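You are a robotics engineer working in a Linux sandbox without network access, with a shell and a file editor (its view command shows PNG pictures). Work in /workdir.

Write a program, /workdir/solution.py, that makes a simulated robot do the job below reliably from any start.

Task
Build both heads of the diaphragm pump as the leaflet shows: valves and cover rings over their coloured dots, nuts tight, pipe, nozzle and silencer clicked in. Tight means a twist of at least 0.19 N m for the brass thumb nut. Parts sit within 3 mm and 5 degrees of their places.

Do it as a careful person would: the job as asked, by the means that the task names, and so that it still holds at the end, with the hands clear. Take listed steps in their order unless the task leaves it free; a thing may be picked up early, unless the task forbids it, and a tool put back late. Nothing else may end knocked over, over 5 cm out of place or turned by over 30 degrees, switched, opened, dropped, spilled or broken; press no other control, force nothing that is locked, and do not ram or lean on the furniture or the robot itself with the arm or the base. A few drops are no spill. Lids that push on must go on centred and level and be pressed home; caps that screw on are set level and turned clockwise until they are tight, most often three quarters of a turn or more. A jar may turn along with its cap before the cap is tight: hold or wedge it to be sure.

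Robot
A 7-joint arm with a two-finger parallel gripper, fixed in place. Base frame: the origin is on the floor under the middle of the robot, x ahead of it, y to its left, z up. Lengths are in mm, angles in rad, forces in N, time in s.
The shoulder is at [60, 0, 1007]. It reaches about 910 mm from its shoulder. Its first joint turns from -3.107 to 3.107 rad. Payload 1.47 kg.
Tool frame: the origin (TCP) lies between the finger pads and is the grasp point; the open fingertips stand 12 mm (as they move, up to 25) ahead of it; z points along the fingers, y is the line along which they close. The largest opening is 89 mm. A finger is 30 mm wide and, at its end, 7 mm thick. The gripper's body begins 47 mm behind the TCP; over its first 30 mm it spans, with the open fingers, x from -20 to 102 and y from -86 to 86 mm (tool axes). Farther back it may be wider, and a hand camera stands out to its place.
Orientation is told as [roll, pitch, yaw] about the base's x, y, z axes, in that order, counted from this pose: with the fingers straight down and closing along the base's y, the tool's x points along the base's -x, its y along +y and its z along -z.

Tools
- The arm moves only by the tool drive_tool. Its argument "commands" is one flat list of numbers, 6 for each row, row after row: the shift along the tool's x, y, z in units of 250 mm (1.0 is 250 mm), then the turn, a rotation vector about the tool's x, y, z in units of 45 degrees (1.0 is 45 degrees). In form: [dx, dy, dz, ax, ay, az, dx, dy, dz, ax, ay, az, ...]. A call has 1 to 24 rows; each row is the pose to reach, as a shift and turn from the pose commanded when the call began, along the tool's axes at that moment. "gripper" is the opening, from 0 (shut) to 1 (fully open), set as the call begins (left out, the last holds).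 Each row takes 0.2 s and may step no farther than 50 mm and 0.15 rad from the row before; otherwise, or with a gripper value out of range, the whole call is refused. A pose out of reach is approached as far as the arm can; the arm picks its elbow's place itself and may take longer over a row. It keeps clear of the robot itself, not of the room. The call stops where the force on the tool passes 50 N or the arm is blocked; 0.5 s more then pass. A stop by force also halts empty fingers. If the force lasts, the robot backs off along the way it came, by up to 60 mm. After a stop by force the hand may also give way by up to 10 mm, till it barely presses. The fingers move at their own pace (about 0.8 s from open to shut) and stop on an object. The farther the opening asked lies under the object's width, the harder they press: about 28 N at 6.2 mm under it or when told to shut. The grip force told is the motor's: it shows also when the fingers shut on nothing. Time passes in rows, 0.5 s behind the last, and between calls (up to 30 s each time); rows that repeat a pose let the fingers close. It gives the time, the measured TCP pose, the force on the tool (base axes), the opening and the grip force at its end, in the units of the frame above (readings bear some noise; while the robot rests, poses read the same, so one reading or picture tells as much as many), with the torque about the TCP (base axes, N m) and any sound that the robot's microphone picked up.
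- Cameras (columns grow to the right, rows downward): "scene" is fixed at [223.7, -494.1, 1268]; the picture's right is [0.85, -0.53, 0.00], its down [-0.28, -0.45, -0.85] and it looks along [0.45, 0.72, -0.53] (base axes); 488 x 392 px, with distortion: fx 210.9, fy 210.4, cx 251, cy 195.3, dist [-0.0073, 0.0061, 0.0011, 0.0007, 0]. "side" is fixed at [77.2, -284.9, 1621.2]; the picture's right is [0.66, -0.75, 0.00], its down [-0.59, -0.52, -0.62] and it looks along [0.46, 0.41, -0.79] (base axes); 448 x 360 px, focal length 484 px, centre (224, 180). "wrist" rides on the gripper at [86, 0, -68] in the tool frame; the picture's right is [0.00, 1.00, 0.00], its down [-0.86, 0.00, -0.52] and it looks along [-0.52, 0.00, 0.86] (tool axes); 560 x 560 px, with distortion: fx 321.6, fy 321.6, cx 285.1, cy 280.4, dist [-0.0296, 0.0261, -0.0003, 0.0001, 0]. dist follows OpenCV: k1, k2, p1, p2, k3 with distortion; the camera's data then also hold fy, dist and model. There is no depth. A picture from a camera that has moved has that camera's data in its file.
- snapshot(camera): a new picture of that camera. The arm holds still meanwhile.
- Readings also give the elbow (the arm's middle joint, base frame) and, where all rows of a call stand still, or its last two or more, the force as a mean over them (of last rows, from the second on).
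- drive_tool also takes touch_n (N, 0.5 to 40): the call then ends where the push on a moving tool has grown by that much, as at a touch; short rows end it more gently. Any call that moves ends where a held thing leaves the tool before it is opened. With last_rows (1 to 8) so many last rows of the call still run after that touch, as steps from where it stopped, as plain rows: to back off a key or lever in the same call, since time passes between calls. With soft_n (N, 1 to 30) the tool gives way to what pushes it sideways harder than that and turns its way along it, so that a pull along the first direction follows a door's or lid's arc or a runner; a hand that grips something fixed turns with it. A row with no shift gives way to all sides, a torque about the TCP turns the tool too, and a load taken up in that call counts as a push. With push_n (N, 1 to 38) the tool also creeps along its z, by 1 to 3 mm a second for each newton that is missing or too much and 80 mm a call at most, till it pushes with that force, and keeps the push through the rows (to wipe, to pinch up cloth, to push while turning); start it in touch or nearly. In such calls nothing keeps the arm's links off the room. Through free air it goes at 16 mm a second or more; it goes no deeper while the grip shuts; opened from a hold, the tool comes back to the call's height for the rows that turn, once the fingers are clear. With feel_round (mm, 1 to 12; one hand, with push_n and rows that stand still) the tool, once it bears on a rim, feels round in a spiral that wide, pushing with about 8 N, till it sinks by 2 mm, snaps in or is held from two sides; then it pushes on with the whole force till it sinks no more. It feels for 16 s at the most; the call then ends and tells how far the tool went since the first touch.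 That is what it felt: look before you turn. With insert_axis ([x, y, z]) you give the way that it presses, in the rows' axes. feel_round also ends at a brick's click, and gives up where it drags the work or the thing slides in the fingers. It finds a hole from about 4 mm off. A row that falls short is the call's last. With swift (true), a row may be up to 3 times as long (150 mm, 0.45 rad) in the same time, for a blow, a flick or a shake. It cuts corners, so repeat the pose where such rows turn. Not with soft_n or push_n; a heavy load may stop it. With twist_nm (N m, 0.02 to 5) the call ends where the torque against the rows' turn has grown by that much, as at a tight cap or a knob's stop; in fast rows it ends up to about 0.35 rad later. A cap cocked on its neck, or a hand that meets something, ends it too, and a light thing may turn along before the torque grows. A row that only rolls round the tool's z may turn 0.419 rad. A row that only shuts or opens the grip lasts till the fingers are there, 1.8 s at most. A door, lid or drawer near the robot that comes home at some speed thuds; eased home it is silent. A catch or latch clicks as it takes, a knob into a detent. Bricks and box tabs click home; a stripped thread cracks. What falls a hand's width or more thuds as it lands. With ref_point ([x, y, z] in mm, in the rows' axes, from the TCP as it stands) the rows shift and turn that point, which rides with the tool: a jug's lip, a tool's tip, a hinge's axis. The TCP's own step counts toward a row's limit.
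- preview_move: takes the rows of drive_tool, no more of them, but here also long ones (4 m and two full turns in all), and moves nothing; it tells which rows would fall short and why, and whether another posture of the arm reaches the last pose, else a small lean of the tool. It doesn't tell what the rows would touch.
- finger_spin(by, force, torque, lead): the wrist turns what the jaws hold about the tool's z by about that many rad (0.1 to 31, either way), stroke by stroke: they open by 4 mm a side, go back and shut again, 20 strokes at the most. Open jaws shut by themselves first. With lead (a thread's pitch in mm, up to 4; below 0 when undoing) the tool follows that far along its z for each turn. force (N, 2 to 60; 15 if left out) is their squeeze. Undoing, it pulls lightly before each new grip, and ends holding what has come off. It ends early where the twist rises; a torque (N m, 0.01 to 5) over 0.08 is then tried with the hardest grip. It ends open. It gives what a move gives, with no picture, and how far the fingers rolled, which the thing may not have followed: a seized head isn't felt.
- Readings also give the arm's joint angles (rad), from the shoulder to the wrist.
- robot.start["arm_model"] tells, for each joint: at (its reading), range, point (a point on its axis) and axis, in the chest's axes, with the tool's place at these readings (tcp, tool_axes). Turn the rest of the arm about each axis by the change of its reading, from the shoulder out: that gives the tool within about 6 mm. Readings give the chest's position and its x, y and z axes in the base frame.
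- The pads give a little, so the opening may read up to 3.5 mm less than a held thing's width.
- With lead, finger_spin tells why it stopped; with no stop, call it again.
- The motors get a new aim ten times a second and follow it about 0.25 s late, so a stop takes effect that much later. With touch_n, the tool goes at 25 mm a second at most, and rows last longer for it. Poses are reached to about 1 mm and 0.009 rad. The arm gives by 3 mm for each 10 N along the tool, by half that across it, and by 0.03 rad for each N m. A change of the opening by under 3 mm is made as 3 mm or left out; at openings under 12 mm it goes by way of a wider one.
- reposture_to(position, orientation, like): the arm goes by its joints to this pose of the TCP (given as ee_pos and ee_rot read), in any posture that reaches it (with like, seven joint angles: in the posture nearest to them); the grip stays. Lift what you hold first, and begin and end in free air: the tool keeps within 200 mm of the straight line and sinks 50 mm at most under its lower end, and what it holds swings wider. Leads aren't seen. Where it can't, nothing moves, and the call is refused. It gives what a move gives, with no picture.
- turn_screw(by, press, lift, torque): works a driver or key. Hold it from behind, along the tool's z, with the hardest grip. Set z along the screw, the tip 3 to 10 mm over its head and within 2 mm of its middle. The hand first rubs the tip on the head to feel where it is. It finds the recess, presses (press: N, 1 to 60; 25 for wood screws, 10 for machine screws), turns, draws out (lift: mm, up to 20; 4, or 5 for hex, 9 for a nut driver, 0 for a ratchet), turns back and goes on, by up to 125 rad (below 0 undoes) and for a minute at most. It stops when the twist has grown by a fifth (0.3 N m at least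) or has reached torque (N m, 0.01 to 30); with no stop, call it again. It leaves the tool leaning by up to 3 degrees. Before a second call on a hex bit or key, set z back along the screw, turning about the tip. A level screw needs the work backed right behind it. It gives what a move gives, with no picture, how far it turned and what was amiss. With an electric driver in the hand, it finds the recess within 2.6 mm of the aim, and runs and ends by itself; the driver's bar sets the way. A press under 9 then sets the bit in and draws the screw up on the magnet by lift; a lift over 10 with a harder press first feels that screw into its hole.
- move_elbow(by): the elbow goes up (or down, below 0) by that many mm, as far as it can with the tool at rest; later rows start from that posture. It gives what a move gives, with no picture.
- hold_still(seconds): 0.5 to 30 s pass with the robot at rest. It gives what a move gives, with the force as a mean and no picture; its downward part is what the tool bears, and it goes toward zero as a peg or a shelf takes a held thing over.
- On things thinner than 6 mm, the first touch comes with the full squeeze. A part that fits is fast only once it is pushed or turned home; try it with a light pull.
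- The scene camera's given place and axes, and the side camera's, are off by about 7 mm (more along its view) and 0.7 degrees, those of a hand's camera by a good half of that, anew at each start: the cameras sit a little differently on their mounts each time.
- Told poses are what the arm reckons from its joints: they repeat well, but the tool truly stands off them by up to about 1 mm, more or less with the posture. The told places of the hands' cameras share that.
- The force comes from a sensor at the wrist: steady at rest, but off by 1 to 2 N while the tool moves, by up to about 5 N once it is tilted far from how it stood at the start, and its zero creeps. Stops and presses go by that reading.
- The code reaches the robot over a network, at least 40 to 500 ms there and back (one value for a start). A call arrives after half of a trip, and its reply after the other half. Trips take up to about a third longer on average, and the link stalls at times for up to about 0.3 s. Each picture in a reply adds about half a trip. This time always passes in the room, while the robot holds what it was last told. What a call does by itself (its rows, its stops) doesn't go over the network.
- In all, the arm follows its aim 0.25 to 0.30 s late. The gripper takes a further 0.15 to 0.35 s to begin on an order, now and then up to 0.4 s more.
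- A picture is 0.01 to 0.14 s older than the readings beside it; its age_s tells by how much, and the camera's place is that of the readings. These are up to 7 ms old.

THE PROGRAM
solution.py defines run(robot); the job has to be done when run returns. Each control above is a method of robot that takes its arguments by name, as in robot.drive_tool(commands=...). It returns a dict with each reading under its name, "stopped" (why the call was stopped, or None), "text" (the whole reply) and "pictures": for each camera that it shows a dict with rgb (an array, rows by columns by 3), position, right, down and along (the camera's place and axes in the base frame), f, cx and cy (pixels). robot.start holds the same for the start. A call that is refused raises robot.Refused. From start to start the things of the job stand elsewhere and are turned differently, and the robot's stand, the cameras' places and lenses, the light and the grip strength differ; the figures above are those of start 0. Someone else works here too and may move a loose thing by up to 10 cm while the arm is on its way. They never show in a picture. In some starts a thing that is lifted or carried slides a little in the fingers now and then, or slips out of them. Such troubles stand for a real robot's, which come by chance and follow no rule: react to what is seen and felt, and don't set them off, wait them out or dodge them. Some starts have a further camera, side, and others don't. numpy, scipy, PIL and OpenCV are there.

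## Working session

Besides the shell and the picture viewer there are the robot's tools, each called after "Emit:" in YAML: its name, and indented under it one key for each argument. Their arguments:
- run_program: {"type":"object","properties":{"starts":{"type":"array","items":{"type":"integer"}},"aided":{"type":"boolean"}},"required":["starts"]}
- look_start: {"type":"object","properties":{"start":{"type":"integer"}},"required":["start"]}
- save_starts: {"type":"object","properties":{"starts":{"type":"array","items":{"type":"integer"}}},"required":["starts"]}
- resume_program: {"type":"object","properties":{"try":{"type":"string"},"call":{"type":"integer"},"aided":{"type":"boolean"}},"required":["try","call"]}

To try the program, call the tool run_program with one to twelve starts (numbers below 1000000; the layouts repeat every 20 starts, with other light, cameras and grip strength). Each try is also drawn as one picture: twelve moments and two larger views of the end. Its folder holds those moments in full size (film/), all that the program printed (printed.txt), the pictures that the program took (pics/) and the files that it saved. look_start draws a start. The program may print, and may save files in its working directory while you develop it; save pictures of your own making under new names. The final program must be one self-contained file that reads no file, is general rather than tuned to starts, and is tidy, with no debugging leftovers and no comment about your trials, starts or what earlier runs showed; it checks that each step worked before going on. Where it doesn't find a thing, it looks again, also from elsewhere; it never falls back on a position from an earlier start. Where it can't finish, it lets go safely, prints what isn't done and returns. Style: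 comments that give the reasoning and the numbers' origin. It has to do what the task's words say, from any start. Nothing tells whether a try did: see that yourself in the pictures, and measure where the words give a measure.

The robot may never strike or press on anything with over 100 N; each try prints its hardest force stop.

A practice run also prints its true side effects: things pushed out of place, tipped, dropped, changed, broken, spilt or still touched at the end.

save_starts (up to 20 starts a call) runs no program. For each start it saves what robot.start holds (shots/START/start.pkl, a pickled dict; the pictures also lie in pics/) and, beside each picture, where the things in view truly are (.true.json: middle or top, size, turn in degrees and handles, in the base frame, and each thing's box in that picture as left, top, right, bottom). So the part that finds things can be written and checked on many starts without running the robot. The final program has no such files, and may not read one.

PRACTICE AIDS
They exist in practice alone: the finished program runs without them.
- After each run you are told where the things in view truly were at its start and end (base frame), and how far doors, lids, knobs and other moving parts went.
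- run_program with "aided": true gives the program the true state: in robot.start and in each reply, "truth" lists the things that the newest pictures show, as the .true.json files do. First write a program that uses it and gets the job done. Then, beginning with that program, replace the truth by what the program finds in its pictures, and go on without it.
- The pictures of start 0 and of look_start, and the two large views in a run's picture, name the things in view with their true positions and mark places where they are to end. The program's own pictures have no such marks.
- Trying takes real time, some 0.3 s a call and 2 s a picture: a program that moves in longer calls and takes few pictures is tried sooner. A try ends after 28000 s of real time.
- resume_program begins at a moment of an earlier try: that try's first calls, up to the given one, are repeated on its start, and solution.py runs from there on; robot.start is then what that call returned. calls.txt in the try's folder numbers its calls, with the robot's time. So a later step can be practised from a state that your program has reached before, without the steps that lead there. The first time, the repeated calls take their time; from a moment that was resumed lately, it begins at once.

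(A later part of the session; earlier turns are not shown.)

Emit:
run_program:
  starts: [20,21,22,23,24,25,26,27,28,29]

```text
start 20: the program ran to its end; ended at 22 s after 17 calls; force stops 0; side effects: none; picture: runs/009_start20/film.png
truly, at the start (base frame, mm): pump crankcase middle [574.0, 88.0, 784.0], turned -117.0 degrees; black diaphragm middle [592.0, 447.0, 736.0], turned -79.0 degrees; cream valve block middle [450.0, -75.0, 732.0], turned -90.0 degrees; green check valve middle [694.0, 314.0, 730.0], turned -173.0 degrees; red check valve middle [681.0, 260.0, 730.0], turned 150.0 degrees; blue head cover middle [630.0, -175.0, 734.0], turned -85.0 degrees; black diaphragm middle [603.0, 384.0, 736.0], turned -79.0 degrees; cream valve block middle [491.0, -172.0, 732.0], turned -17.0 degrees; green check valve middle [386.0, 187.0, 730.0], turned 161.0 degrees; red check valve middle [470.0, 352.0, 730.0], turned 2.0 degrees; silver head cover middle [580.0, -75.0, 734.0], turned -90.0 degrees; brass thumb nut middle [379.0, 10.0, 727.0], turned -87.0 degrees; brass thumb nut middle [495.0, 534.0, 727.0], turned 54.0 degrees; brass thumb nut middle [468.0, 289.0, 727.0], turned 30.0 degrees; brass thumb nut middle [745.0, 449.0, 727.0], turned 21.0 degrees; copper bridge pipe middle [553.0, 355.0, 751.0], turned -79.0 degrees
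truly, at the end (base frame, mm): pump crankcase middle [574.0, 88.0, 784.0], turned -117.0 degrees; black diaphragm middle [592.0, 447.0, 736.0], turned -79.0 degrees; cream valve block middle [450.0, -75.0, 732.0], turned -90.0 degrees; green check valve middle [694.0, 314.0, 730.0], turned -173.0 degrees; red check valve middle [681.0, 260.0, 730.0], turned 150.0 degrees; blue head cover middle [630.0, -175.0, 734.0], turned -85.0 degrees; black diaphragm middle [603.0, 384.0, 736.0], turned -79.0 degrees; cream valve block middle [491.0, -172.0, 732.0], turned -17.0 degrees; green check valve middle [386.0, 187.0, 730.0], turned 161.0 degrees; red check valve middle [470.0, 352.0, 730.0], turned 2.0 degrees; silver head cover middle [580.0, -75.0, 734.0], turned -90.0 degrees; brass thumb nut middle [379.0, 10.0, 727.0], turned -87.0 degrees; brass thumb nut middle [495.0, 534.0, 727.0], turned 54.0 degrees; brass thumb nut middle [468.0, 289.0, 727.0], turned 30.0 degrees; brass thumb nut middle [745.0, 449.0, 727.0], turned 21.0 degrees; copper bridge pipe middle [553.0, 355.0, 751.0], turned -79.0 degrees

start 21: the program ran to its end; ended at 26 s after 17 calls; force stops 0; side effects: none; picture: runs/009_start21/film.png
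truly, at the start (base frame, mm): pump crankcase middle [461.0, -58.0, 784.0], turned 10.0 degrees; black diaphragm middle [528.0, 257.0, 736.0], turned -90.0 degrees; cream valve block middle [323.0, -260.0, 732.0], turned 5.0 degrees; green check valve middle [405.0, 187.0, 730.0], turned -120.0 degrees; red check valve middle [351.0, 87.0, 730.0], turned -10.0 degrees; blue head cover middle [491.0, -326.0, 734.0], turned -111.0 degrees; black diaphragm middle [528.0, 193.0, 736.0], turned -90.0 degrees; cream valve block middle [304.0, -88.0, 732.0], turned 178.0 degrees; green check valve middle [337.0, 188.0, 730.0], turned 90.0 degrees; red check valve middle [287.0, -8.0, 730.0], turned -11.0 degrees; silver head cover middle [477.0, -224.0, 734.0], turned -97.0 degrees; brass thumb nut middle [654.0, 243.0, 727.0], turned 161.0 degrees; brass thumb nut middle [608.0, 150.0, 727.0], turned -106.0 degrees; brass thumb nut middle [401.0, 251.0, 727.0], turned -159.0 degrees; brass thumb nut middle [297.0, 168.0, 727.0], turned -117.0 degrees; copper bridge pipe middle [473.0, 174.0, 751.0], turned -90.0 degrees
truly, at the end (base frame, mm): pump crankcase middle [461.0, -58.0, 784.0], turned 10.0 degrees; black diaphragm middle [528.0, 257.0, 736.0], turned -90.0 degrees; cream valve block middle [323.0, -260.0, 732.0], turned 5.0 degrees; green check valve middle [405.0, 187.0, 730.0], turned -120.0 degrees; red check valve middle [351.0, 87.0, 730.0], turned -10.0 degrees; blue head cover middle [491.0, -326.0, 734.0], turned -111.0 degrees; black diaphragm middle [528.0, 193.0, 736.0], turned -90.0 degrees; cream valve block middle [304.0, -88.0, 732.0], turned 178.0 degrees; green check valve middle [337.0, 188.0, 730.0], turned 90.0 degrees; red check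 valve middle [287.0, -8.0, 730.0], turned -11.0 degrees; silver head cover middle [477.0, -224.0, 734.0], turned -97.0 degrees; brass thumb nut middle [654.0, 243.0, 727.0], turned 161.0 degrees; brass thumb nut middle [608.0, 150.0, 727.0], turned -106.0 degrees; brass thumb nut middle [401.0, 251.0, 727.0], turned -159.0 degrees; brass thumb nut middle [297.0, 168.0, 727.0], turned -117.0 degrees; copper bridge pipe middle [473.0, 174.0, 751.0], turned -90.0 degrees

start 22: the program ran to its end; ended at 22 s after 17 calls; force stops 0; side effects: none; picture: runs/009_start22/film.png
truly, at the start (base frame, mm): pump crankcase middle [539.0, -12.0, 784.0], turned -91.0 degrees; black diaphragm middle [585.0, 286.0, 736.0], turned -89.0 degrees; cream valve block middle [379.0, -194.0, 732.0], turned -83.0 degrees; green check valve middle [333.0, 65.0, 730.0], turned 31.0 degrees; red check valve middle [372.0, 219.0, 730.0], turned -4.0 degrees; blue head cover middle [584.0, -328.0, 734.0], turned -119.0 degrees; black diaphragm middle [586.0, 222.0, 736.0], turned -89.0 degrees; cream valve block middle [406.0, -287.0, 732.0], turned 78.0 degrees; green check valve middle [314.0, -22.0, 730.0], turned 5.0 degrees; red check valve middle [388.0, 71.0, 730.0], turned -48.0 degrees; silver head cover middle [524.0, -218.0, 734.0], turned -75.0 degrees; brass thumb nut middle [358.0, 137.0, 727.0], turned 26.0 degrees; brass thumb nut middle [373.0, 262.0, 727.0], turned -121.0 degrees; brass thumb nut middle [368.0, -47.0, 727.0], turned 170.0 degrees; brass thumb nut middle [411.0, -111.0, 727.0], turned -18.0 degrees; copper bridge pipe middle [532.0, 202.0, 751.0], turned -89.0 degrees
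truly, at the end (base frame, mm): pump crankcase middle [539.0, -12.0, 784.0], turned -91.0 degrees; black diaphragm middle [585.0, 286.0, 736.0], turned -89.0 degrees; cream valve block middle [379.0, -194.0, 732.0], turned -83.0 degrees; green check valve middle [333.0, 65.0, 730.0], turned 31.0 degrees; red check valve middle [372.0, 219.0, 730.0], turned -4.0 degrees; blue head cover middle [584.0, -328.0, 734.0], turned -119.0 degrees; black diaphragm middle [586.0, 222.0, 736.0], turned -89.0 degrees; cream valve block middle [406.0, -287.0, 732.0], turned 78.0 degrees; green check valve middle [314.0, -22.0, 730.0], turned 5.0 degrees; red check valve middle [388.0, 71.0, 730.0], turned -48.0 degrees; silver head cover middle [524.0, -218.0, 734.0], turned -75.0 degrees; brass thumb nut middle [358.0, 137.0, 727.0], turned 26.0 degrees; brass thumb nut middle [373.0, 262.0, 727.0], turned -121.0 degrees; brass thumb nut middle [368.0, -47.0, 727.0], turned 170.0 degrees; brass thumb nut middle [411.0, -111.0, 727.0], turned -18.0 degrees; copper bridge pipe middle [532.0, 202.0, 751.0], turned -89.0 degrees

start 23: the program ran to its end; ended at 23 s after 17 calls; force stops 0; side effects: none; picture: runs/009_start23/film.png
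truly, at the start (base frame, mm): pump crankcase middle [560.0, 13.0, 784.0], turned -90.0 degrees; black diaphragm middle [561.0, 365.0, 736.0], turned -90.0 degrees; cream valve block middle [394.0, 68.0, 732.0], turned 152.0 degrees; green check valve middle [391.0, 228.0, 730.0], turned -106.0 degrees; red check valve middle [433.0, 249.0, 730.0], turned -25.0 degrees; blue head cover middle [470.0, -244.0, 734.0], turned -95.0 degrees; black diaphragm middle [560.0, 301.0, 736.0], turned -90.0 degrees; cream valve block middle [418.0, -133.0, 732.0], turned -72.0 degrees; green check valve middle [640.0, 206.0, 730.0], turned -163.0 degrees; red check valve middle [744.0, 346.0, 730.0], turned 86.0 degrees; silver head cover middle [549.0, -149.0, 734.0], turned -78.0 degrees; brass thumb nut middle [453.0, 158.0, 727.0], turned -122.0 degrees; brass thumb nut middle [541.0, 442.0, 727.0], turned 24.0 degrees; brass thumb nut middle [339.0, 389.0, 727.0], turned -138.0 degrees; brass thumb nut middle [541.0, 166.0, 727.0], turned -79.0 degrees; copper bridge pipe middle [505.0, 282.0, 751.0], turned -90.0 degrees
truly, at the end (base frame, mm): pump crankcase middle [560.0, 13.0, 784.0], turned -90.0 degrees; black diaphragm middle [561.0, 365.0, 736.0], turned -90.0 degrees; cream valve block middle [394.0, 68.0, 732.0], turned 152.0 degrees; green check valve middle [391.0, 228.0, 730.0], turned -106.0 degrees; red check valve middle [433.0, 249.0, 730.0], turned -25.0 degrees; blue head cover middle [470.0, -244.0, 734.0], turned -95.0 degrees; black diaphragm middle [560.0, 301.0, 736.0], turned -90.0 degrees; cream valve block middle [418.0, -133.0, 732.0], turned -72.0 degrees; green check valve middle [640.0, 206.0, 730.0], turned -163.0 degrees; red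 check valve middle [744.0, 346.0, 730.0], turned 86.0 degrees; silver head cover middle [549.0, -149.0, 734.0], turned -78.0 degrees; brass thumb nut middle [453.0, 158.0, 727.0], turned -122.0 degrees; brass thumb nut middle [541.0, 442.0, 727.0], turned 24.0 degrees; brass thumb nut middle [339.0, 389.0, 727.0], turned -138.0 degrees; brass thumb nut middle [541.0, 166.0, 727.0], turned -79.0 degrees; copper bridge pipe middle [505.0, 282.0, 751.0], turned -90.0 degrees

start 24: the program ran to its end; ended at 24 s after 17 calls; force stops 0; side effects: none; picture: runs/009_start24/film.png
truly, at the start (base frame, mm): pump crankcase middle [500.0, 50.0, 784.0], turned -90.0 degrees; black diaphragm middle [492.0, 369.0, 736.0], turned -83.0 degrees; cream valve block middle [328.0, -31.0, 732.0], turned -116.0 degrees; green check valve middle [289.0, 355.0, 730.0], turned -134.0 degrees; red check valve middle [293.0, 235.0, 730.0], turned -2.0 degrees; blue head cover middle [508.0, -207.0, 734.0], turned -97.0 degrees; black diaphragm middle [499.0, 305.0, 736.0], turned -83.0 degrees; cream valve block middle [358.0, -210.0, 732.0], turned 112.0 degrees; green check valve middle [299.0, 191.0, 730.0], turned 104.0 degrees; red check valve middle [654.0, 417.0, 730.0], turned 38.0 degrees; silver head cover middle [475.0, -107.0, 734.0], turned -103.0 degrees; brass thumb nut middle [281.0, 85.0, 727.0], turned 88.0 degrees; brass thumb nut middle [420.0, 171.0, 727.0], turned -144.0 degrees; brass thumb nut middle [467.0, 473.0, 727.0], turned -56.0 degrees; brass thumb nut middle [366.0, 261.0, 727.0], turned -28.0 degrees; copper bridge pipe middle [447.0, 280.0, 751.0], turned -83.0 degrees
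truly, at the end (base frame, mm): pump crankcase middle [500.0, 50.0, 784.0], turned -90.0 degrees; black diaphragm middle [492.0, 369.0, 736.0], turned -83.0 degrees; cream valve block middle [328.0, -31.0, 732.0], turned -116.0 degrees; green check valve middle [289.0, 355.0, 730.0], turned -134.0 degrees; red check valve middle [293.0, 235.0, 730.0], turned -2.0 degrees; blue head cover middle [508.0, -207.0, 734.0], turned -97.0 degrees; black diaphragm middle [499.0, 305.0, 736.0], turned -83.0 degrees; cream valve block middle [358.0, -210.0, 732.0], turned 112.0 degrees; green check valve middle [299.0, 191.0, 730.0], turned 104.0 degrees; red check valve middle [654.0, 417.0, 730.0], turned 38.0 degrees; silver head cover middle [475.0, -107.0, 734.0], turned -103.0 degrees; brass thumb nut middle [281.0, 85.0, 727.0], turned 88.0 degrees; brass thumb nut middle [420.0, 171.0, 727.0], turned -144.0 degrees; brass thumb nut middle [467.0, 473.0, 727.0], turned -56.0 degrees; brass thumb nut middle [366.0, 261.0, 727.0], turned -28.0 degrees; copper bridge pipe middle [447.0, 280.0, 751.0], turned -83.0 degrees

start 25: the program ran to its end; ended at 24 s after 17 calls; force stops 0; side effects: none; picture: runs/009_start25/film.png
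truly, at the start (base frame, mm): pump crankcase middle [600.0, 65.0, 784.0], turned -90.0 degrees; black diaphragm middle [651.0, 381.0, 736.0], turned -92.0 degrees; cream valve block middle [424.0, -47.0, 732.0], turned 142.0 degrees; green check valve middle [503.0, 244.0, 730.0], turned -130.0 degrees; red check valve middle [460.0, 51.0, 730.0], turned -105.0 degrees; blue head cover middle [601.0, -221.0, 734.0], turned -115.0 degrees; black diaphragm middle [649.0, 317.0, 736.0], turned -92.0 degrees; cream valve block middle [450.0, -169.0, 732.0], turned -61.0 degrees; green check valve middle [451.0, 337.0, 730.0], turned 26.0 degrees; red check valve middle [432.0, 103.0, 730.0], turned 113.0 degrees; silver head cover middle [608.0, -114.0, 734.0], turned -107.0 degrees; brass thumb nut middle [525.0, 193.0, 727.0], turned 147.0 degrees; brass thumb nut middle [486.0, 432.0, 727.0], turned 151.0 degrees; brass thumb nut middle [632.0, 463.0, 727.0], turned 151.0 degrees; brass thumb nut middle [404.0, 331.0, 727.0], turned 127.0 degrees; copper bridge pipe middle [594.0, 299.0, 751.0], turned -92.0 degrees
truly, at the end (base frame, mm): pump crankcase middle [600.0, 65.0, 784.0], turned -90.0 degrees; black diaphragm middle [651.0, 381.0, 736.0], turned -92.0 degrees; cream valve block middle [424.0, -47.0, 732.0], turned 142.0 degrees; green check valve middle [503.0, 244.0, 730.0], turned -130.0 degrees; red check valve middle [460.0, 51.0, 730.0], turned -105.0 degrees; blue head cover middle [601.0, -221.0, 734.0], turned -115.0 degrees; black diaphragm middle [649.0, 317.0, 736.0], turned -92.0 degrees; cream valve block middle [450.0, -169.0, 732.0], turned -61.0 degrees; green check valve middle [451.0, 337.0, 730.0], turned 26.0 degrees; red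 check valve middle [432.0, 103.0, 730.0], turned 113.0 degrees; silver head cover middle [608.0, -114.0, 734.0], turned -107.0 degrees; brass thumb nut middle [525.0, 193.0, 727.0], turned 147.0 degrees; brass thumb nut middle [486.0, 432.0, 727.0], turned 151.0 degrees; brass thumb nut middle [632.0, 463.0, 727.0], turned 151.0 degrees; brass thumb nut middle [404.0, 331.0, 727.0], turned 127.0 degrees; copper bridge pipe middle [594.0, 299.0, 751.0], turned -92.0 degrees

start 26: the program ran to its end; ended at 24 s after 17 calls; force stops 0; side effects: none; picture: runs/009_start26/film.png
truly, at the start (base frame, mm): pump crankcase middle [602.0, -78.0, 784.0], turned -1.0 degrees; black diaphragm middle [640.0, 266.0, 736.0], turned -96.0 degrees; cream valve block middle [449.0, -204.0, 732.0], turned -82.0 degrees; green check valve middle [482.0, 88.0, 730.0], turned -125.0 degrees; red check valve middle [552.0, 333.0, 730.0], turned -22.0 degrees; blue head cover middle [621.0, -314.0, 734.0], turned -98.0 degrees; black diaphragm middle [633.0, 202.0, 736.0], turned -96.0 degrees; cream valve block middle [444.0, -331.0, 732.0], turned 147.0 degrees; green check valve middle [408.0, -41.0, 730.0], turned 148.0 degrees; red check valve middle [479.0, -61.0, 730.0], turned -149.0 degrees; silver head cover middle [620.0, -233.0, 734.0], turned -85.0 degrees; brass thumb nut middle [473.0, 35.0, 727.0], turned 125.0 degrees; brass thumb nut middle [538.0, -239.0, 727.0], turned -81.0 degrees; brass thumb nut middle [435.0, -106.0, 727.0], turned -175.0 degrees; brass thumb nut middle [408.0, 102.0, 727.0], turned -119.0 degrees; copper bridge pipe middle [576.0, 189.0, 751.0], turned -96.0 degrees
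truly, at the end (base frame, mm): pump crankcase middle [602.0, -78.0, 784.0], turned -1.0 degrees; black diaphragm middle [640.0, 266.0, 736.0], turned -96.0 degrees; cream valve block middle [449.0, -204.0, 732.0], turned -82.0 degrees; green check valve middle [482.0, 88.0, 730.0], turned -125.0 degrees; red check valve middle [552.0, 333.0, 730.0], turned -22.0 degrees; blue head cover middle [621.0, -314.0, 734.0], turned -98.0 degrees; black diaphragm middle [633.0, 202.0, 736.0], turned -96.0 degrees; cream valve block middle [444.0, -331.0, 732.0], turned 147.0 degrees; green check valve middle [408.0, -41.0, 730.0], turned 148.0 degrees; red check valve middle [479.0, -61.0, 730.0], turned -149.0 degrees; silver head cover middle [620.0, -233.0, 734.0], turned -85.0 degrees; brass thumb nut middle [473.0, 35.0, 727.0], turned 125.0 degrees; brass thumb nut middle [538.0, -239.0, 727.0], turned -81.0 degrees; brass thumb nut middle [435.0, -106.0, 727.0], turned -175.0 degrees; brass thumb nut middle [408.0, 102.0, 727.0], turned -119.0 degrees; copper bridge pipe middle [576.0, 189.0, 751.0], turned -96.0 degrees

start 27: the program ran to its end; ended at 25 s after 17 calls; force stops 0; side effects: none; picture: runs/009_start27/film.png
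truly, at the start (base frame, mm): pump crankcase middle [595.0, 77.0, 784.0], turned -101.0 degrees; black diaphragm middle [631.0, 441.0, 736.0], turned -94.0 degrees; cream valve block middle [443.0, -77.0, 732.0], turned -91.0 degrees; green check valve middle [511.0, 430.0, 730.0], turned 93.0 degrees; red check valve middle [620.0, 519.0, 730.0], turned 35.0 degrees; blue head cover middle [551.0, -152.0, 734.0], turned -82.0 degrees; black diaphragm middle [626.0, 377.0, 736.0], turned -94.0 degrees; cream valve block middle [435.0, -176.0, 732.0], turned 60.0 degrees; green check valve middle [376.0, 97.0, 730.0], turned -81.0 degrees; red check valve middle [431.0, 35.0, 730.0], turned -106.0 degrees; silver head cover middle [580.0, -75.0, 734.0], turned -90.0 degrees; brass thumb nut middle [469.0, 331.0, 727.0], turned 127.0 degrees; brass thumb nut middle [428.0, 123.0, 727.0], turned 58.0 degrees; brass thumb nut middle [579.0, 224.0, 727.0], turned 143.0 degrees; brass thumb nut middle [425.0, -9.0, 727.0], turned 40.0 degrees; copper bridge pipe middle [570.0, 361.0, 751.0], turned -94.0 degrees
truly, at the end (base frame, mm): pump crankcase middle [595.0, 77.0, 784.0], turned -101.0 degrees; black diaphragm middle [631.0, 441.0, 736.0], turned -94.0 degrees; cream valve block middle [443.0, -77.0, 732.0], turned -91.0 degrees; green check valve middle [511.0, 430.0, 730.0], turned 93.0 degrees; red check valve middle [620.0, 519.0, 730.0], turned 35.0 degrees; blue head cover middle [551.0, -152.0, 734.0], turned -82.0 degrees; black diaphragm middle [626.0, 377.0, 736.0], turned -94.0 degrees; cream valve block middle [435.0, -176.0, 732.0], turned 60.0 degrees; green check valve middle [376.0, 97.0, 730.0], turned -81.0 degrees; red check valve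 middle [431.0, 35.0, 730.0], turned -106.0 degrees; silver head cover middle [580.0, -75.0, 734.0], turned -90.0 degrees; brass thumb nut middle [469.0, 331.0, 727.0], turned 127.0 degrees; brass thumb nut middle [428.0, 123.0, 727.0], turned 58.0 degrees; brass thumb nut middle [579.0, 224.0, 727.0], turned 143.0 degrees; brass thumb nut middle [425.0, -9.0, 727.0], turned 40.0 degrees; copper bridge pipe middle [570.0, 361.0, 751.0], turned -94.0 degrees

start 28: the program ran to its end; ended at 22 s after 17 calls; force stops 0; side effects: none; picture: runs/009_start28/film.png
truly, at the start (base frame, mm): pump crankcase middle [436.0, 60.0, 784.0], turned -4.0 degrees; black diaphragm middle [501.0, 397.0, 736.0], turned -87.0 degrees; cream valve block middle [355.0, -92.0, 732.0], turned 89.0 degrees; green check valve middle [334.0, 195.0, 730.0], turned -33.0 degrees; red check valve middle [379.0, 277.0, 730.0], turned 180.0 degrees; blue head cover middle [638.0, -221.0, 734.0], turned -80.0 degrees; black diaphragm middle [505.0, 333.0, 736.0], turned -87.0 degrees; cream valve block middle [401.0, -221.0, 732.0], turned -5.0 degrees; green check valve middle [596.0, 209.0, 730.0], turned -122.0 degrees; red check valve middle [629.0, 109.0, 730.0], turned -170.0 degrees; silver head cover middle [493.0, -104.0, 734.0], turned -117.0 degrees; brass thumb nut middle [350.0, 237.0, 727.0], turned 118.0 degrees; brass thumb nut middle [514.0, 200.0, 727.0], turned -58.0 degrees; brass thumb nut middle [378.0, 334.0, 727.0], turned 61.0 degrees; brass thumb nut middle [366.0, 393.0, 727.0], turned -28.0 degrees; copper bridge pipe middle [451.0, 311.0, 751.0], turned -87.0 degrees
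truly, at the end (base frame, mm): pump crankcase middle [436.0, 60.0, 784.0], turned -4.0 degrees; black diaphragm middle [501.0, 397.0, 736.0], turned -87.0 degrees; cream valve block middle [355.0, -92.0, 732.0], turned 89.0 degrees; green check valve middle [334.0, 195.0, 730.0], turned -33.0 degrees; red check valve middle [379.0, 277.0, 730.0], turned 180.0 degrees; blue head cover middle [638.0, -221.0, 734.0], turned -80.0 degrees; black diaphragm middle [505.0, 333.0, 736.0], turned -87.0 degrees; cream valve block middle [401.0, -221.0, 732.0], turned -5.0 degrees; green check valve middle [596.0, 209.0, 730.0], turned -122.0 degrees; red check valve middle [629.0, 109.0, 730.0], turned -170.0 degrees; silver head cover middle [493.0, -104.0, 734.0], turned -117.0 degrees; brass thumb nut middle [350.0, 237.0, 727.0], turned 118.0 degrees; brass thumb nut middle [514.0, 200.0, 727.0], turned -58.0 degrees; brass thumb nut middle [378.0, 334.0, 727.0], turned 61.0 degrees; brass thumb nut middle [366.0, 393.0, 727.0], turned -28.0 degrees; copper bridge pipe middle [451.0, 311.0, 751.0], turned -87.0 degrees

start 29: the program ran to its end; ended at 21 s after 17 calls; force stops 0; side effects: none; picture: runs/009_start29/film.png
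truly, at the start (base frame, mm): pump crankcase middle [450.0, 65.0, 784.0], turned 89.0 degrees; black diaphragm middle [458.0, 385.0, 736.0], turned -87.0 degrees; cream valve block middle [283.0, -10.0, 732.0], turned 53.0 degrees; green check valve middle [286.0, 191.0, 730.0], turned 18.0 degrees; red check valve middle [511.0, 200.0, 730.0], turned -144.0 degrees; blue head cover middle [542.0, -174.0, 734.0], turned -97.0 degrees; black diaphragm middle [462.0, 321.0, 736.0], turned -87.0 degrees; cream valve block middle [243.0, 110.0, 732.0], turned 6.0 degrees; green check valve middle [325.0, 343.0, 730.0], turned -146.0 degrees; red check valve middle [445.0, 180.0, 730.0], turned 170.0 degrees; silver head cover middle [392.0, -111.0, 734.0], turned -88.0 degrees; brass thumb nut middle [533.0, 418.0, 727.0], turned -87.0 degrees; brass thumb nut middle [282.0, 368.0, 727.0], turned 124.0 degrees; brass thumb nut middle [222.0, 296.0, 727.0], turned -154.0 degrees; brass thumb nut middle [243.0, 511.0, 727.0], turned -167.0 degrees; copper bridge pipe middle [408.0, 299.0, 751.0], turned -87.0 degrees
truly, at the end (base frame, mm): pump crankcase middle [450.0, 65.0, 784.0], turned 89.0 degrees; black diaphragm middle [458.0, 385.0, 736.0], turned -87.0 degrees; cream valve block middle [283.0, -10.0, 732.0], turned 53.0 degrees; green check valve middle [286.0, 191.0, 730.0], turned 18.0 degrees; red check valve middle [511.0, 200.0, 730.0], turned -144.0 degrees; blue head cover middle [542.0, -174.0, 734.0], turned -97.0 degrees; black diaphragm middle [462.0, 321.0, 736.0], turned -87.0 degrees; cream valve block middle [243.0, 110.0, 732.0], turned 6.0 degrees; green check valve middle [325.0, 343.0, 730.0], turned -146.0 degrees; red check valve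 middle [445.0, 180.0, 730.0], turned 170.0 degrees; silver head cover middle [392.0, -111.0, 734.0], turned -88.0 degrees; brass thumb nut middle [533.0, 418.0, 727.0], turned -87.0 degrees; brass thumb nut middle [282.0, 368.0, 727.0], turned 124.0 degrees; brass thumb nut middle [222.0, 296.0, 727.0], turned -154.0 degrees; brass thumb nut middle [243.0, 511.0, 727.0], turned -167.0 degrees; copper bridge pipe middle [408.0, 299.0, 751.0], turned -87.0 degrees
```

```bash
cd /workdir; ls -l --time-style=full-iso runs/*/log.txt runs/*/film.png | tail -22 | awk '{print $7,$9}'
```

```text
00:00:00.000000000 runs/008_start1/film.png
22:12:39.154586518 runs/008_start1/log.txt
00:00:00.000000000 runs/009_start20/film.png
22:26:12.966620843 runs/009_start20/log.txt
00:00:00.000000000 runs/009_start21/film.png
22:26:15.202620937 runs/009_start21/log.txt
00:00:00.000000000 runs/009_start22/film.png
22:26:12.978871506 runs/009_start22/log.txt
00:00:00.000000000 runs/009_start23/film.png
22:26:33.234621698 runs/009_start23/log.txt
00:00:00.000000000 runs/009_start24/film.png
22:26:25.562621374 runs/009_start24/log.txt
00:00:00.000000000 runs/009_start25/film.png
22:26:25.086621354 runs/009_start25/log.txt
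00:00:00.000000000 runs/009_start26/film.png
22:26:14.742620918 runs/009_start26/log.txt
00:00:00.000000000 runs/009_start27/film.png
22:26:25.634621377 runs/009_start27/log.txt
00:00:00.000000000 runs/009_start28/film.png
22:26:33.358621703 runs/009_start28/log.txt
00:00:00.000000000 runs/009_start29/film.png
22:26:22.542621247 runs/009_start29/log.txt
```

Emit:
run_program:
  starts: [30,31,32,33,34,35,36,37,38,39]

```text
start 30: the program ran to its end; ended at 24 s after 17 calls; force stops 0; side effects: none; picture: runs/010_start30/film.png
truly, at the start (base frame, mm): pump crankcase middle [554.0, -16.0, 784.0], turned -88.0 degrees; black diaphragm middle [507.0, 315.0, 736.0], turned -74.0 degrees; cream valve block middle [389.0, -54.0, 732.0], turned 8.0 degrees; green check valve middle [391.0, 271.0, 730.0], turned 146.0 degrees; red check valve middle [462.0, 376.0, 730.0], turned 67.0 degrees; blue head cover middle [640.0, -274.0, 734.0], turned -65.0 degrees; black diaphragm middle [524.0, 254.0, 736.0], turned -74.0 degrees; cream valve block middle [496.0, -284.0, 732.0], turned 63.0 degrees; green check valve middle [353.0, 63.0, 730.0], turned 147.0 degrees; red check valve middle [640.0, 133.0, 730.0], turned -71.0 degrees; silver head cover middle [466.0, -178.0, 734.0], turned -106.0 degrees; brass thumb nut middle [640.0, 179.0, 727.0], turned 137.0 degrees; brass thumb nut middle [523.0, 403.0, 727.0], turned 140.0 degrees; brass thumb nut middle [351.0, 205.0, 727.0], turned 32.0 degrees; brass thumb nut middle [417.0, 106.0, 727.0], turned 137.0 degrees; copper bridge pipe middle [476.0, 221.0, 751.0], turned -74.0 degrees
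truly, at the end (base frame, mm): pump crankcase middle [554.0, -16.0, 784.0], turned -88.0 degrees; black diaphragm middle [507.0, 315.0, 736.0], turned -74.0 degrees; cream valve block middle [389.0, -54.0, 732.0], turned 8.0 degrees; green check valve middle [391.0, 271.0, 730.0], turned 146.0 degrees; red check valve middle [462.0, 376.0, 730.0], turned 67.0 degrees; blue head cover middle [640.0, -274.0, 734.0], turned -65.0 degrees; black diaphragm middle [524.0, 254.0, 736.0], turned -74.0 degrees; cream valve block middle [496.0, -284.0, 732.0], turned 63.0 degrees; green check valve middle [353.0, 63.0, 730.0], turned 147.0 degrees; red check valve middle [640.0, 133.0, 730.0], turned -71.0 degrees; silver head cover middle [466.0, -178.0, 734.0], turned -106.0 degrees; brass thumb nut middle [640.0, 179.0, 727.0], turned 137.0 degrees; brass thumb nut middle [523.0, 403.0, 727.0], turned 140.0 degrees; brass thumb nut middle [351.0, 205.0, 727.0], turned 32.0 degrees; brass thumb nut middle [417.0, 106.0, 727.0], turned 137.0 degrees; copper bridge pipe middle [476.0, 221.0, 751.0], turned -74.0 degrees

start 31: the program ran to its end; ended at 27 s after 17 calls; force stops 0; side effects: none; picture: runs/010_start31/film.png
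truly, at the start (base frame, mm): pump crankcase middle [654.0, -40.0, 784.0], turned -6.0 degrees; black diaphragm middle [650.0, 251.0, 736.0], turned -90.0 degrees; cream valve block middle [482.0, -21.0, 732.0], turned 27.0 degrees; green check valve middle [532.0, 307.0, 730.0], turned -126.0 degrees; red check valve middle [442.0, 205.0, 730.0], turned 133.0 degrees; blue head cover middle [581.0, -311.0, 734.0], turned -108.0 degrees; black diaphragm middle [650.0, 187.0, 736.0], turned -90.0 degrees; cream valve block middle [460.0, -269.0, 732.0], turned -162.0 degrees; green check valve middle [452.0, 87.0, 730.0], turned -102.0 degrees; red check valve middle [746.0, 126.0, 730.0], turned 102.0 degrees; silver head cover middle [572.0, -195.0, 734.0], turned -87.0 degrees; brass thumb nut middle [631.0, 344.0, 727.0], turned -78.0 degrees; brass thumb nut middle [505.0, 160.0, 727.0], turned -160.0 degrees; brass thumb nut middle [528.0, 237.0, 727.0], turned 23.0 degrees; brass thumb nut middle [477.0, -112.0, 727.0], turned 34.0 degrees; copper bridge pipe middle [595.0, 168.0, 751.0], turned -90.0 degrees
truly, at the end (base frame, mm): pump crankcase middle [654.0, -40.0, 784.0], turned -6.0 degrees; black diaphragm middle [650.0, 251.0, 736.0], turned -90.0 degrees; cream valve block middle [482.0, -21.0, 732.0], turned 27.0 degrees; green check valve middle [532.0, 307.0, 730.0], turned -126.0 degrees; red check valve middle [442.0, 205.0, 730.0], turned 133.0 degrees; blue head cover middle [581.0, -311.0, 734.0], turned -108.0 degrees; black diaphragm middle [650.0, 187.0, 736.0], turned -90.0 degrees; cream valve block middle [460.0, -269.0, 732.0], turned -162.0 degrees; green check valve middle [452.0, 87.0, 730.0], turned -102.0 degrees; red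 check valve middle [746.0, 126.0, 730.0], turned 102.0 degrees; silver head cover middle [572.0, -195.0, 734.0], turned -87.0 degrees; brass thumb nut middle [631.0, 344.0, 727.0], turned -78.0 degrees; brass thumb nut middle [505.0, 160.0, 727.0], turned -160.0 degrees; brass thumb nut middle [528.0, 237.0, 727.0], turned 23.0 degrees; brass thumb nut middle [477.0, -112.0, 727.0], turned 34.0 degrees; copper bridge pipe middle [595.0, 168.0, 751.0], turned -90.0 degrees

start 32: the program ran to its end; ended at 23 s after 17 calls; force stops 0; side effects: none; picture: runs/010_start32/film.png
truly, at the start (base frame, mm): pump crankcase middle [580.0, 37.0, 784.0], turned 78.0 degrees; black diaphragm middle [661.0, 318.0, 736.0], turned -108.0 degrees; cream valve block middle [401.0, -135.0, 732.0], turned 129.0 degrees; green check valve middle [540.0, 430.0, 730.0], turned 128.0 degrees; red check valve middle [497.0, 231.0, 730.0], turned -128.0 degrees; blue head cover middle [623.0, -213.0, 734.0], turned -102.0 degrees; black diaphragm middle [641.0, 257.0, 736.0], turned -108.0 degrees; cream valve block middle [446.0, -241.0, 732.0], turned -69.0 degrees; green check valve middle [704.0, 411.0, 730.0], turned -156.0 degrees; red check valve middle [414.0, 256.0, 730.0], turned -170.0 degrees; silver head cover middle [545.0, -129.0, 734.0], turned -90.0 degrees; brass thumb nut middle [802.0, 308.0, 727.0], turned -3.0 degrees; brass thumb nut middle [496.0, 429.0, 727.0], turned 86.0 degrees; brass thumb nut middle [450.0, 214.0, 727.0], turned 109.0 degrees; brass thumb nut middle [398.0, 306.0, 727.0], turned -163.0 degrees; copper bridge pipe middle [583.0, 255.0, 751.0], turned -108.0 degrees
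truly, at the end (base frame, mm): pump crankcase middle [580.0, 37.0, 784.0], turned 78.0 degrees; black diaphragm middle [661.0, 318.0, 736.0], turned -108.0 degrees; cream valve block middle [401.0, -135.0, 732.0], turned 129.0 degrees; green check valve middle [540.0, 430.0, 730.0], turned 128.0 degrees; red check valve middle [497.0, 231.0, 730.0], turned -128.0 degrees; blue head cover middle [623.0, -213.0, 734.0], turned -102.0 degrees; black diaphragm middle [641.0, 257.0, 736.0], turned -108.0 degrees; cream valve block middle [446.0, -241.0, 732.0], turned -69.0 degrees; green check valve middle [704.0, 411.0, 730.0], turned -156.0 degrees; red check valve middle [414.0, 256.0, 730.0], turned -170.0 degrees; silver head cover middle [545.0, -129.0, 734.0], turned -90.0 degrees; brass thumb nut middle [802.0, 308.0, 727.0], turned -3.0 degrees; brass thumb nut middle [496.0, 429.0, 727.0], turned 86.0 degrees; brass thumb nut middle [450.0, 214.0, 727.0], turned 109.0 degrees; brass thumb nut middle [398.0, 306.0, 727.0], turned -163.0 degrees; copper bridge pipe middle [583.0, 255.0, 751.0], turned -108.0 degrees

start 33: the program ran to its end; ended at 21 s after 17 calls; force stops 0; side effects: none; picture: runs/010_start33/film.png
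truly, at the start (base frame, mm): pump crankcase middle [534.0, -79.0, 784.0], turned -180.0 degrees; black diaphragm middle [599.0, 235.0, 736.0], turned -84.0 degrees; cream valve block middle [378.0, -223.0, 732.0], turned 60.0 degrees; green check valve middle [355.0, 202.0, 730.0], turned -127.0 degrees; red check valve middle [383.0, -30.0, 730.0], turned -93.0 degrees; blue head cover middle [557.0, -363.0, 734.0], turned -74.0 degrees; black diaphragm middle [606.0, 171.0, 736.0], turned -84.0 degrees; cream valve block middle [433.0, -353.0, 732.0], turned 80.0 degrees; green check valve middle [684.0, 283.0, 730.0], turned 85.0 degrees; red check valve middle [489.0, 144.0, 730.0], turned -86.0 degrees; silver head cover middle [586.0, -248.0, 734.0], turned -110.0 degrees; brass thumb nut middle [483.0, 199.0, 727.0], turned 1.0 degrees; brass thumb nut middle [406.0, 130.0, 727.0], turned 104.0 degrees; brass thumb nut middle [431.0, 208.0, 727.0], turned -1.0 degrees; brass thumb nut middle [396.0, 29.0, 727.0], turned -8.0 degrees; copper bridge pipe middle [553.0, 146.0, 751.0], turned -84.0 degrees
truly, at the end (base frame, mm): pump crankcase middle [534.0, -79.0, 784.0], turned -180.0 degrees; black diaphragm middle [599.0, 235.0, 736.0], turned -84.0 degrees; cream valve block middle [378.0, -223.0, 732.0], turned 60.0 degrees; green check valve middle [355.0, 202.0, 730.0], turned -127.0 degrees; red check valve middle [383.0, -30.0, 730.0], turned -93.0 degrees; blue head cover middle [557.0, -363.0, 734.0], turned -74.0 degrees; black diaphragm middle [606.0, 171.0, 736.0], turned -84.0 degrees; cream valve block middle [433.0, -353.0, 732.0], turned 80.0 degrees; green check valve middle [684.0, 283.0, 730.0], turned 85.0 degrees; red check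 valve middle [489.0, 144.0, 730.0], turned -86.0 degrees; silver head cover middle [586.0, -248.0, 734.0], turned -110.0 degrees; brass thumb nut middle [483.0, 199.0, 727.0], turned 1.0 degrees; brass thumb nut middle [406.0, 130.0, 727.0], turned 104.0 degrees; brass thumb nut middle [431.0, 208.0, 727.0], turned -1.0 degrees; brass thumb nut middle [396.0, 29.0, 727.0], turned -8.0 degrees; copper bridge pipe middle [553.0, 146.0, 751.0], turned -84.0 degrees

start 34: the program ran to its end; ended at 28 s after 17 calls; force stops 0; side effects: none; picture: runs/010_start34/film.png
truly, at the start (base frame, mm): pump crankcase middle [553.0, -93.0, 784.0], turned -4.0 degrees; black diaphragm middle [578.0, 207.0, 736.0], turned -90.0 degrees; cream valve block middle [397.0, -78.0, 732.0], turned 177.0 degrees; green check valve middle [429.0, 136.0, 730.0], turned 101.0 degrees; red check valve middle [418.0, 39.0, 730.0], turned 176.0 degrees; blue head cover middle [616.0, -359.0, 734.0], turned -94.0 degrees; black diaphragm middle [578.0, 143.0, 736.0], turned -90.0 degrees; cream valve block middle [367.0, -351.0, 732.0], turned 93.0 degrees; green check valve middle [311.0, -61.0, 730.0], turned 179.0 degrees; red check valve middle [338.0, -206.0, 730.0], turned 45.0 degrees; silver head cover middle [554.0, -268.0, 734.0], turned -97.0 degrees; brass thumb nut middle [395.0, 223.0, 727.0], turned 5.0 degrees; brass thumb nut middle [341.0, 45.0, 727.0], turned -132.0 degrees; brass thumb nut middle [455.0, 83.0, 727.0], turned 20.0 degrees; brass thumb nut middle [361.0, 142.0, 727.0], turned 83.0 degrees; copper bridge pipe middle [523.0, 124.0, 751.0], turned -90.0 degrees
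truly, at the end (base frame, mm): pump crankcase middle [553.0, -93.0, 784.0], turned -4.0 degrees; black diaphragm middle [578.0, 207.0, 736.0], turned -90.0 degrees; cream valve block middle [397.0, -78.0, 732.0], turned 177.0 degrees; green check valve middle [429.0, 136.0, 730.0], turned 101.0 degrees; red check valve middle [418.0, 39.0, 730.0], turned 176.0 degrees; blue head cover middle [616.0, -359.0, 734.0], turned -94.0 degrees; black diaphragm middle [578.0, 143.0, 736.0], turned -90.0 degrees; cream valve block middle [367.0, -351.0, 732.0], turned 93.0 degrees; green check valve middle [311.0, -61.0, 730.0], turned 179.0 degrees; red check valve middle [338.0, -206.0, 730.0], turned 45.0 degrees; silver head cover middle [554.0, -268.0, 734.0], turned -97.0 degrees; brass thumb nut middle [395.0, 223.0, 727.0], turned 5.0 degrees; brass thumb nut middle [341.0, 45.0, 727.0], turned -132.0 degrees; brass thumb nut middle [455.0, 83.0, 727.0], turned 20.0 degrees; brass thumb nut middle [361.0, 142.0, 727.0], turned 83.0 degrees; copper bridge pipe middle [523.0, 124.0, 751.0], turned -90.0 degrees

start 35: the program ran to its end; ended at 22 s after 17 calls; force stops 0; side effects: none; picture: runs/010_start35/film.png
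truly, at the start (base frame, mm): pump crankcase middle [595.0, -41.0, 784.0], turned -91.0 degrees; black diaphragm middle [618.0, 281.0, 736.0], turned -91.0 degrees; cream valve block middle [403.0, -202.0, 732.0], turned 167.0 degrees; green check valve middle [548.0, 355.0, 730.0], turned 127.0 degrees; red check valve middle [483.0, 102.0, 730.0], turned -7.0 degrees; blue head cover middle [664.0, -336.0, 734.0], turned -79.0 degrees; black diaphragm middle [617.0, 217.0, 736.0], turned -91.0 degrees; cream valve block middle [433.0, -319.0, 732.0], turned 104.0 degrees; green check valve middle [357.0, 67.0, 730.0], turned 38.0 degrees; red check valve middle [687.0, 329.0, 730.0], turned -77.0 degrees; silver head cover middle [590.0, -204.0, 734.0], turned -117.0 degrees; brass thumb nut middle [387.0, 109.0, 727.0], turned -10.0 degrees; brass thumb nut middle [403.0, -1.0, 727.0], turned 101.0 degrees; brass thumb nut middle [484.0, -238.0, 727.0], turned 137.0 degrees; brass thumb nut middle [796.0, 243.0, 727.0], turned 106.0 degrees; copper bridge pipe middle [562.0, 199.0, 751.0], turned -91.0 degrees
truly, at the end (base frame, mm): pump crankcase middle [595.0, -41.0, 784.0], turned -91.0 degrees; black diaphragm middle [618.0, 281.0, 736.0], turned -91.0 degrees; cream valve block middle [403.0, -202.0, 732.0], turned 167.0 degrees; green check valve middle [548.0, 355.0, 730.0], turned 127.0 degrees; red check valve middle [483.0, 102.0, 730.0], turned -7.0 degrees; blue head cover middle [664.0, -336.0, 734.0], turned -79.0 degrees; black diaphragm middle [617.0, 217.0, 736.0], turned -91.0 degrees; cream valve block middle [433.0, -319.0, 732.0], turned 104.0 degrees; green check valve middle [357.0, 67.0, 730.0], turned 38.0 degrees; red check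 valve middle [687.0, 329.0, 730.0], turned -77.0 degrees; silver head cover middle [590.0, -204.0, 734.0], turned -117.0 degrees; brass thumb nut middle [387.0, 109.0, 727.0], turned -10.0 degrees; brass thumb nut middle [403.0, -1.0, 727.0], turned 101.0 degrees; brass thumb nut middle [484.0, -238.0, 727.0], turned 137.0 degrees; brass thumb nut middle [796.0, 243.0, 727.0], turned 106.0 degrees; copper bridge pipe middle [562.0, 199.0, 751.0], turned -91.0 degrees

start 36: the program ran to its end; ended at 24 s after 17 calls; force stops 0; side effects: none; picture: runs/010_start36/film.png
truly, at the start (base frame, mm): pump crankcase middle [552.0, 10.0, 784.0], turned 162.0 degrees; black diaphragm middle [678.0, 307.0, 736.0], turned -90.0 degrees; cream valve block middle [466.0, -158.0, 732.0], turned -86.0 degrees; green check valve middle [595.0, 371.0, 730.0], turned -6.0 degrees; red check valve middle [483.0, 223.0, 730.0], turned -96.0 degrees; blue head cover middle [552.0, -282.0, 734.0], turned -101.0 degrees; black diaphragm middle [678.0, 243.0, 736.0], turned -90.0 degrees; cream valve block middle [745.0, -68.0, 732.0], turned -16.0 degrees; green check valve middle [528.0, 224.0, 730.0], turned 109.0 degrees; red check valve middle [412.0, 170.0, 730.0], turned -71.0 degrees; silver head cover middle [669.0, -189.0, 734.0], turned -88.0 degrees; brass thumb nut middle [837.0, 309.0, 727.0], turned -78.0 degrees; brass thumb nut middle [751.0, 370.0, 727.0], turned 140.0 degrees; brass thumb nut middle [487.0, 354.0, 727.0], turned 37.0 degrees; brass thumb nut middle [740.0, 20.0, 727.0], turned -180.0 degrees; copper bridge pipe middle [623.0, 224.0, 751.0], turned -90.0 degrees
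truly, at the end (base frame, mm): pump crankcase middle [552.0, 10.0, 784.0], turned 162.0 degrees; black diaphragm middle [678.0, 307.0, 736.0], turned -90.0 degrees; cream valve block middle [466.0, -158.0, 732.0], turned -86.0 degrees; green check valve middle [595.0, 371.0, 730.0], turned -6.0 degrees; red check valve middle [483.0, 223.0, 730.0], turned -96.0 degrees; blue head cover middle [552.0, -282.0, 734.0], turned -101.0 degrees; black diaphragm middle [678.0, 243.0, 736.0], turned -90.0 degrees; cream valve block middle [745.0, -68.0, 732.0], turned -16.0 degrees; green check valve middle [528.0, 224.0, 730.0], turned 109.0 degrees; red check valve middle [412.0, 170.0, 730.0], turned -71.0 degrees; silver head cover middle [669.0, -189.0, 734.0], turned -88.0 degrees; brass thumb nut middle [837.0, 309.0, 727.0], turned -78.0 degrees; brass thumb nut middle [751.0, 370.0, 727.0], turned 140.0 degrees; brass thumb nut middle [487.0, 354.0, 727.0], turned 37.0 degrees; brass thumb nut middle [740.0, 20.0, 727.0], turned -180.0 degrees; copper bridge pipe middle [623.0, 224.0, 751.0], turned -90.0 degrees

start 37: the program ran to its end; ended at 24 s after 17 calls; force stops 0; side effects: none; picture: runs/010_start37/film.png
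truly, at the start (base frame, mm): pump crankcase middle [600.0, -100.0, 784.0], turned -90.0 degrees; black diaphragm middle [635.0, 188.0, 736.0], turned -85.0 degrees; cream valve block middle [470.0, 49.0, 732.0], turned 78.0 degrees; green check valve middle [495.0, 164.0, 730.0], turned 69.0 degrees; red check valve middle [399.0, -118.0, 730.0], turned 51.0 degrees; blue head cover middle [538.0, -373.0, 734.0], turned -73.0 degrees; black diaphragm middle [641.0, 124.0, 736.0], turned -85.0 degrees; cream valve block middle [431.0, -246.0, 732.0], turned 174.0 degrees; green check valve middle [492.0, 221.0, 730.0], turned 143.0 degrees; red check valve middle [428.0, 207.0, 730.0], turned 92.0 degrees; silver head cover middle [577.0, -270.0, 734.0], turned -76.0 degrees; brass thumb nut middle [552.0, 256.0, 727.0], turned -17.0 degrees; brass thumb nut middle [628.0, 288.0, 727.0], turned 132.0 degrees; brass thumb nut middle [383.0, -27.0, 727.0], turned -62.0 degrees; brass thumb nut middle [460.0, -141.0, 727.0], turned 44.0 degrees; copper bridge pipe middle [588.0, 100.0, 751.0], turned -85.0 degrees
truly, at the end (base frame, mm): pump crankcase middle [600.0, -100.0, 784.0], turned -90.0 degrees; black diaphragm middle [635.0, 188.0, 736.0], turned -85.0 degrees; cream valve block middle [470.0, 49.0, 732.0], turned 78.0 degrees; green check valve middle [495.0, 164.0, 730.0], turned 69.0 degrees; red check valve middle [399.0, -118.0, 730.0], turned 51.0 degrees; blue head cover middle [538.0, -373.0, 734.0], turned -73.0 degrees; black diaphragm middle [641.0, 124.0, 736.0], turned -85.0 degrees; cream valve block middle [431.0, -246.0, 732.0], turned 174.0 degrees; green check valve middle [492.0, 221.0, 730.0], turned 143.0 degrees; red check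 valve middle [428.0, 207.0, 730.0], turned 92.0 degrees; silver head cover middle [577.0, -270.0, 734.0], turned -76.0 degrees; brass thumb nut middle [552.0, 256.0, 727.0], turned -17.0 degrees; brass thumb nut middle [628.0, 288.0, 727.0], turned 132.0 degrees; brass thumb nut middle [383.0, -27.0, 727.0], turned -62.0 degrees; brass thumb nut middle [460.0, -141.0, 727.0], turned 44.0 degrees; copper bridge pipe middle [588.0, 100.0, 751.0], turned -85.0 degrees

start 38: the program ran to its end; ended at 24 s after 17 calls; force stops 0; side effects: none; picture: runs/010_start38/film.png
truly, at the start (base frame, mm): pump crankcase middle [671.0, 311.0, 784.0], turned -46.0 degrees; black diaphragm middle [474.0, 555.0, 736.0], turned -45.0 degrees; cream valve block middle [664.0, 83.0, 732.0], turned -23.0 degrees; green check valve middle [277.0, 439.0, 730.0], turned 127.0 degrees; red check valve middle [577.0, 379.0, 730.0], turned 68.0 degrees; blue head cover middle [794.0, 38.0, 734.0], turned -45.0 degrees; black diaphragm middle [520.0, 510.0, 736.0], turned -45.0 degrees; cream valve block middle [504.0, 222.0, 732.0], turned 61.0 degrees; green check valve middle [431.0, 286.0, 730.0], turned -118.0 degrees; red check valve middle [243.0, 412.0, 730.0], turned -53.0 degrees; silver head cover middle [816.0, 255.0, 734.0], turned -32.0 degrees; brass thumb nut middle [408.0, 346.0, 727.0], turned -57.0 degrees; brass thumb nut middle [292.0, 485.0, 727.0], turned -41.0 degrees; brass thumb nut middle [644.0, 484.0, 727.0], turned -81.0 degrees; brass thumb nut middle [384.0, 567.0, 727.0], turned -122.0 degrees; copper bridge pipe middle [494.0, 457.0, 751.0], turned -45.0 degrees
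truly, at the end (base frame, mm): pump crankcase middle [671.0, 311.0, 784.0], turned -46.0 degrees; black diaphragm middle [474.0, 555.0, 736.0], turned -45.0 degrees; cream valve block middle [664.0, 83.0, 732.0], turned -23.0 degrees; green check valve middle [277.0, 439.0, 730.0], turned 127.0 degrees; red check valve middle [577.0, 379.0, 730.0], turned 68.0 degrees; blue head cover middle [794.0, 38.0, 734.0], turned -45.0 degrees; black diaphragm middle [520.0, 510.0, 736.0], turned -45.0 degrees; cream valve block middle [504.0, 222.0, 732.0], turned 61.0 degrees; green check valve middle [431.0, 286.0, 730.0], turned -118.0 degrees; red check valve middle [243.0, 412.0, 730.0], turned -53.0 degrees; silver head cover middle [816.0, 255.0, 734.0], turned -32.0 degrees; brass thumb nut middle [408.0, 346.0, 727.0], turned -57.0 degrees; brass thumb nut middle [292.0, 485.0, 727.0], turned -41.0 degrees; brass thumb nut middle [644.0, 484.0, 727.0], turned -81.0 degrees; brass thumb nut middle [384.0, 567.0, 727.0], turned -122.0 degrees; copper bridge pipe middle [494.0, 457.0, 751.0], turned -45.0 degrees

start 39: the program ran to its end; ended at 24 s after 17 calls; force stops 0; side effects: none; picture: runs/010_start39/film.png
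truly, at the start (base frame, mm): pump crankcase middle [603.0, -78.0, 784.0], turned -88.0 degrees; black diaphragm middle [628.0, 208.0, 736.0], turned -97.0 degrees; cream valve block middle [443.0, -320.0, 732.0], turned -67.0 degrees; green check valve middle [482.0, 88.0, 730.0], turned 163.0 degrees; red check valve middle [388.0, 60.0, 730.0], turned -118.0 degrees; blue head cover middle [580.0, -320.0, 734.0], turned -117.0 degrees; black diaphragm middle [621.0, 144.0, 736.0], turned -97.0 degrees; cream valve block middle [419.0, -134.0, 732.0], turned 23.0 degrees; green check valve middle [484.0, 165.0, 730.0], turned -152.0 degrees; red check valve middle [577.0, 288.0, 730.0], turned -75.0 degrees; silver head cover middle [524.0, -217.0, 734.0], turned -96.0 degrees; brass thumb nut middle [397.0, 282.0, 727.0], turned 32.0 degrees; brass thumb nut middle [411.0, -35.0, 727.0], turned 42.0 degrees; brass thumb nut middle [456.0, 19.0, 727.0], turned 0.0 degrees; brass thumb nut middle [451.0, 239.0, 727.0], turned 25.0 degrees; copper bridge pipe middle [564.0, 132.0, 751.0], turned -97.0 degrees
truly, at the end (base frame, mm): pump crankcase middle [603.0, -78.0, 784.0], turned -88.0 degrees; black diaphragm middle [628.0, 208.0, 736.0], turned -97.0 degrees; cream valve block middle [443.0, -320.0, 732.0], turned -67.0 degrees; green check valve middle [482.0, 88.0, 730.0], turned 163.0 degrees; red check valve middle [388.0, 60.0, 730.0], turned -118.0 degrees; blue head cover middle [580.0, -320.0, 734.0], turned -117.0 degrees; black diaphragm middle [621.0, 144.0, 736.0], turned -97.0 degrees; cream valve block middle [419.0, -134.0, 732.0], turned 23.0 degrees; green check valve middle [484.0, 165.0, 730.0], turned -152.0 degrees; red check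 valve middle [577.0, 288.0, 730.0], turned -75.0 degrees; silver head cover middle [524.0, -217.0, 734.0], turned -96.0 degrees; brass thumb nut middle [397.0, 282.0, 727.0], turned 32.0 degrees; brass thumb nut middle [411.0, -35.0, 727.0], turned 42.0 degrees; brass thumb nut middle [456.0, 19.0, 727.0], turned 0.0 degrees; brass thumb nut middle [451.0, 239.0, 727.0], turned 25.0 degrees; copper bridge pipe middle [564.0, 132.0, 751.0], turned -97.0 degrees
```

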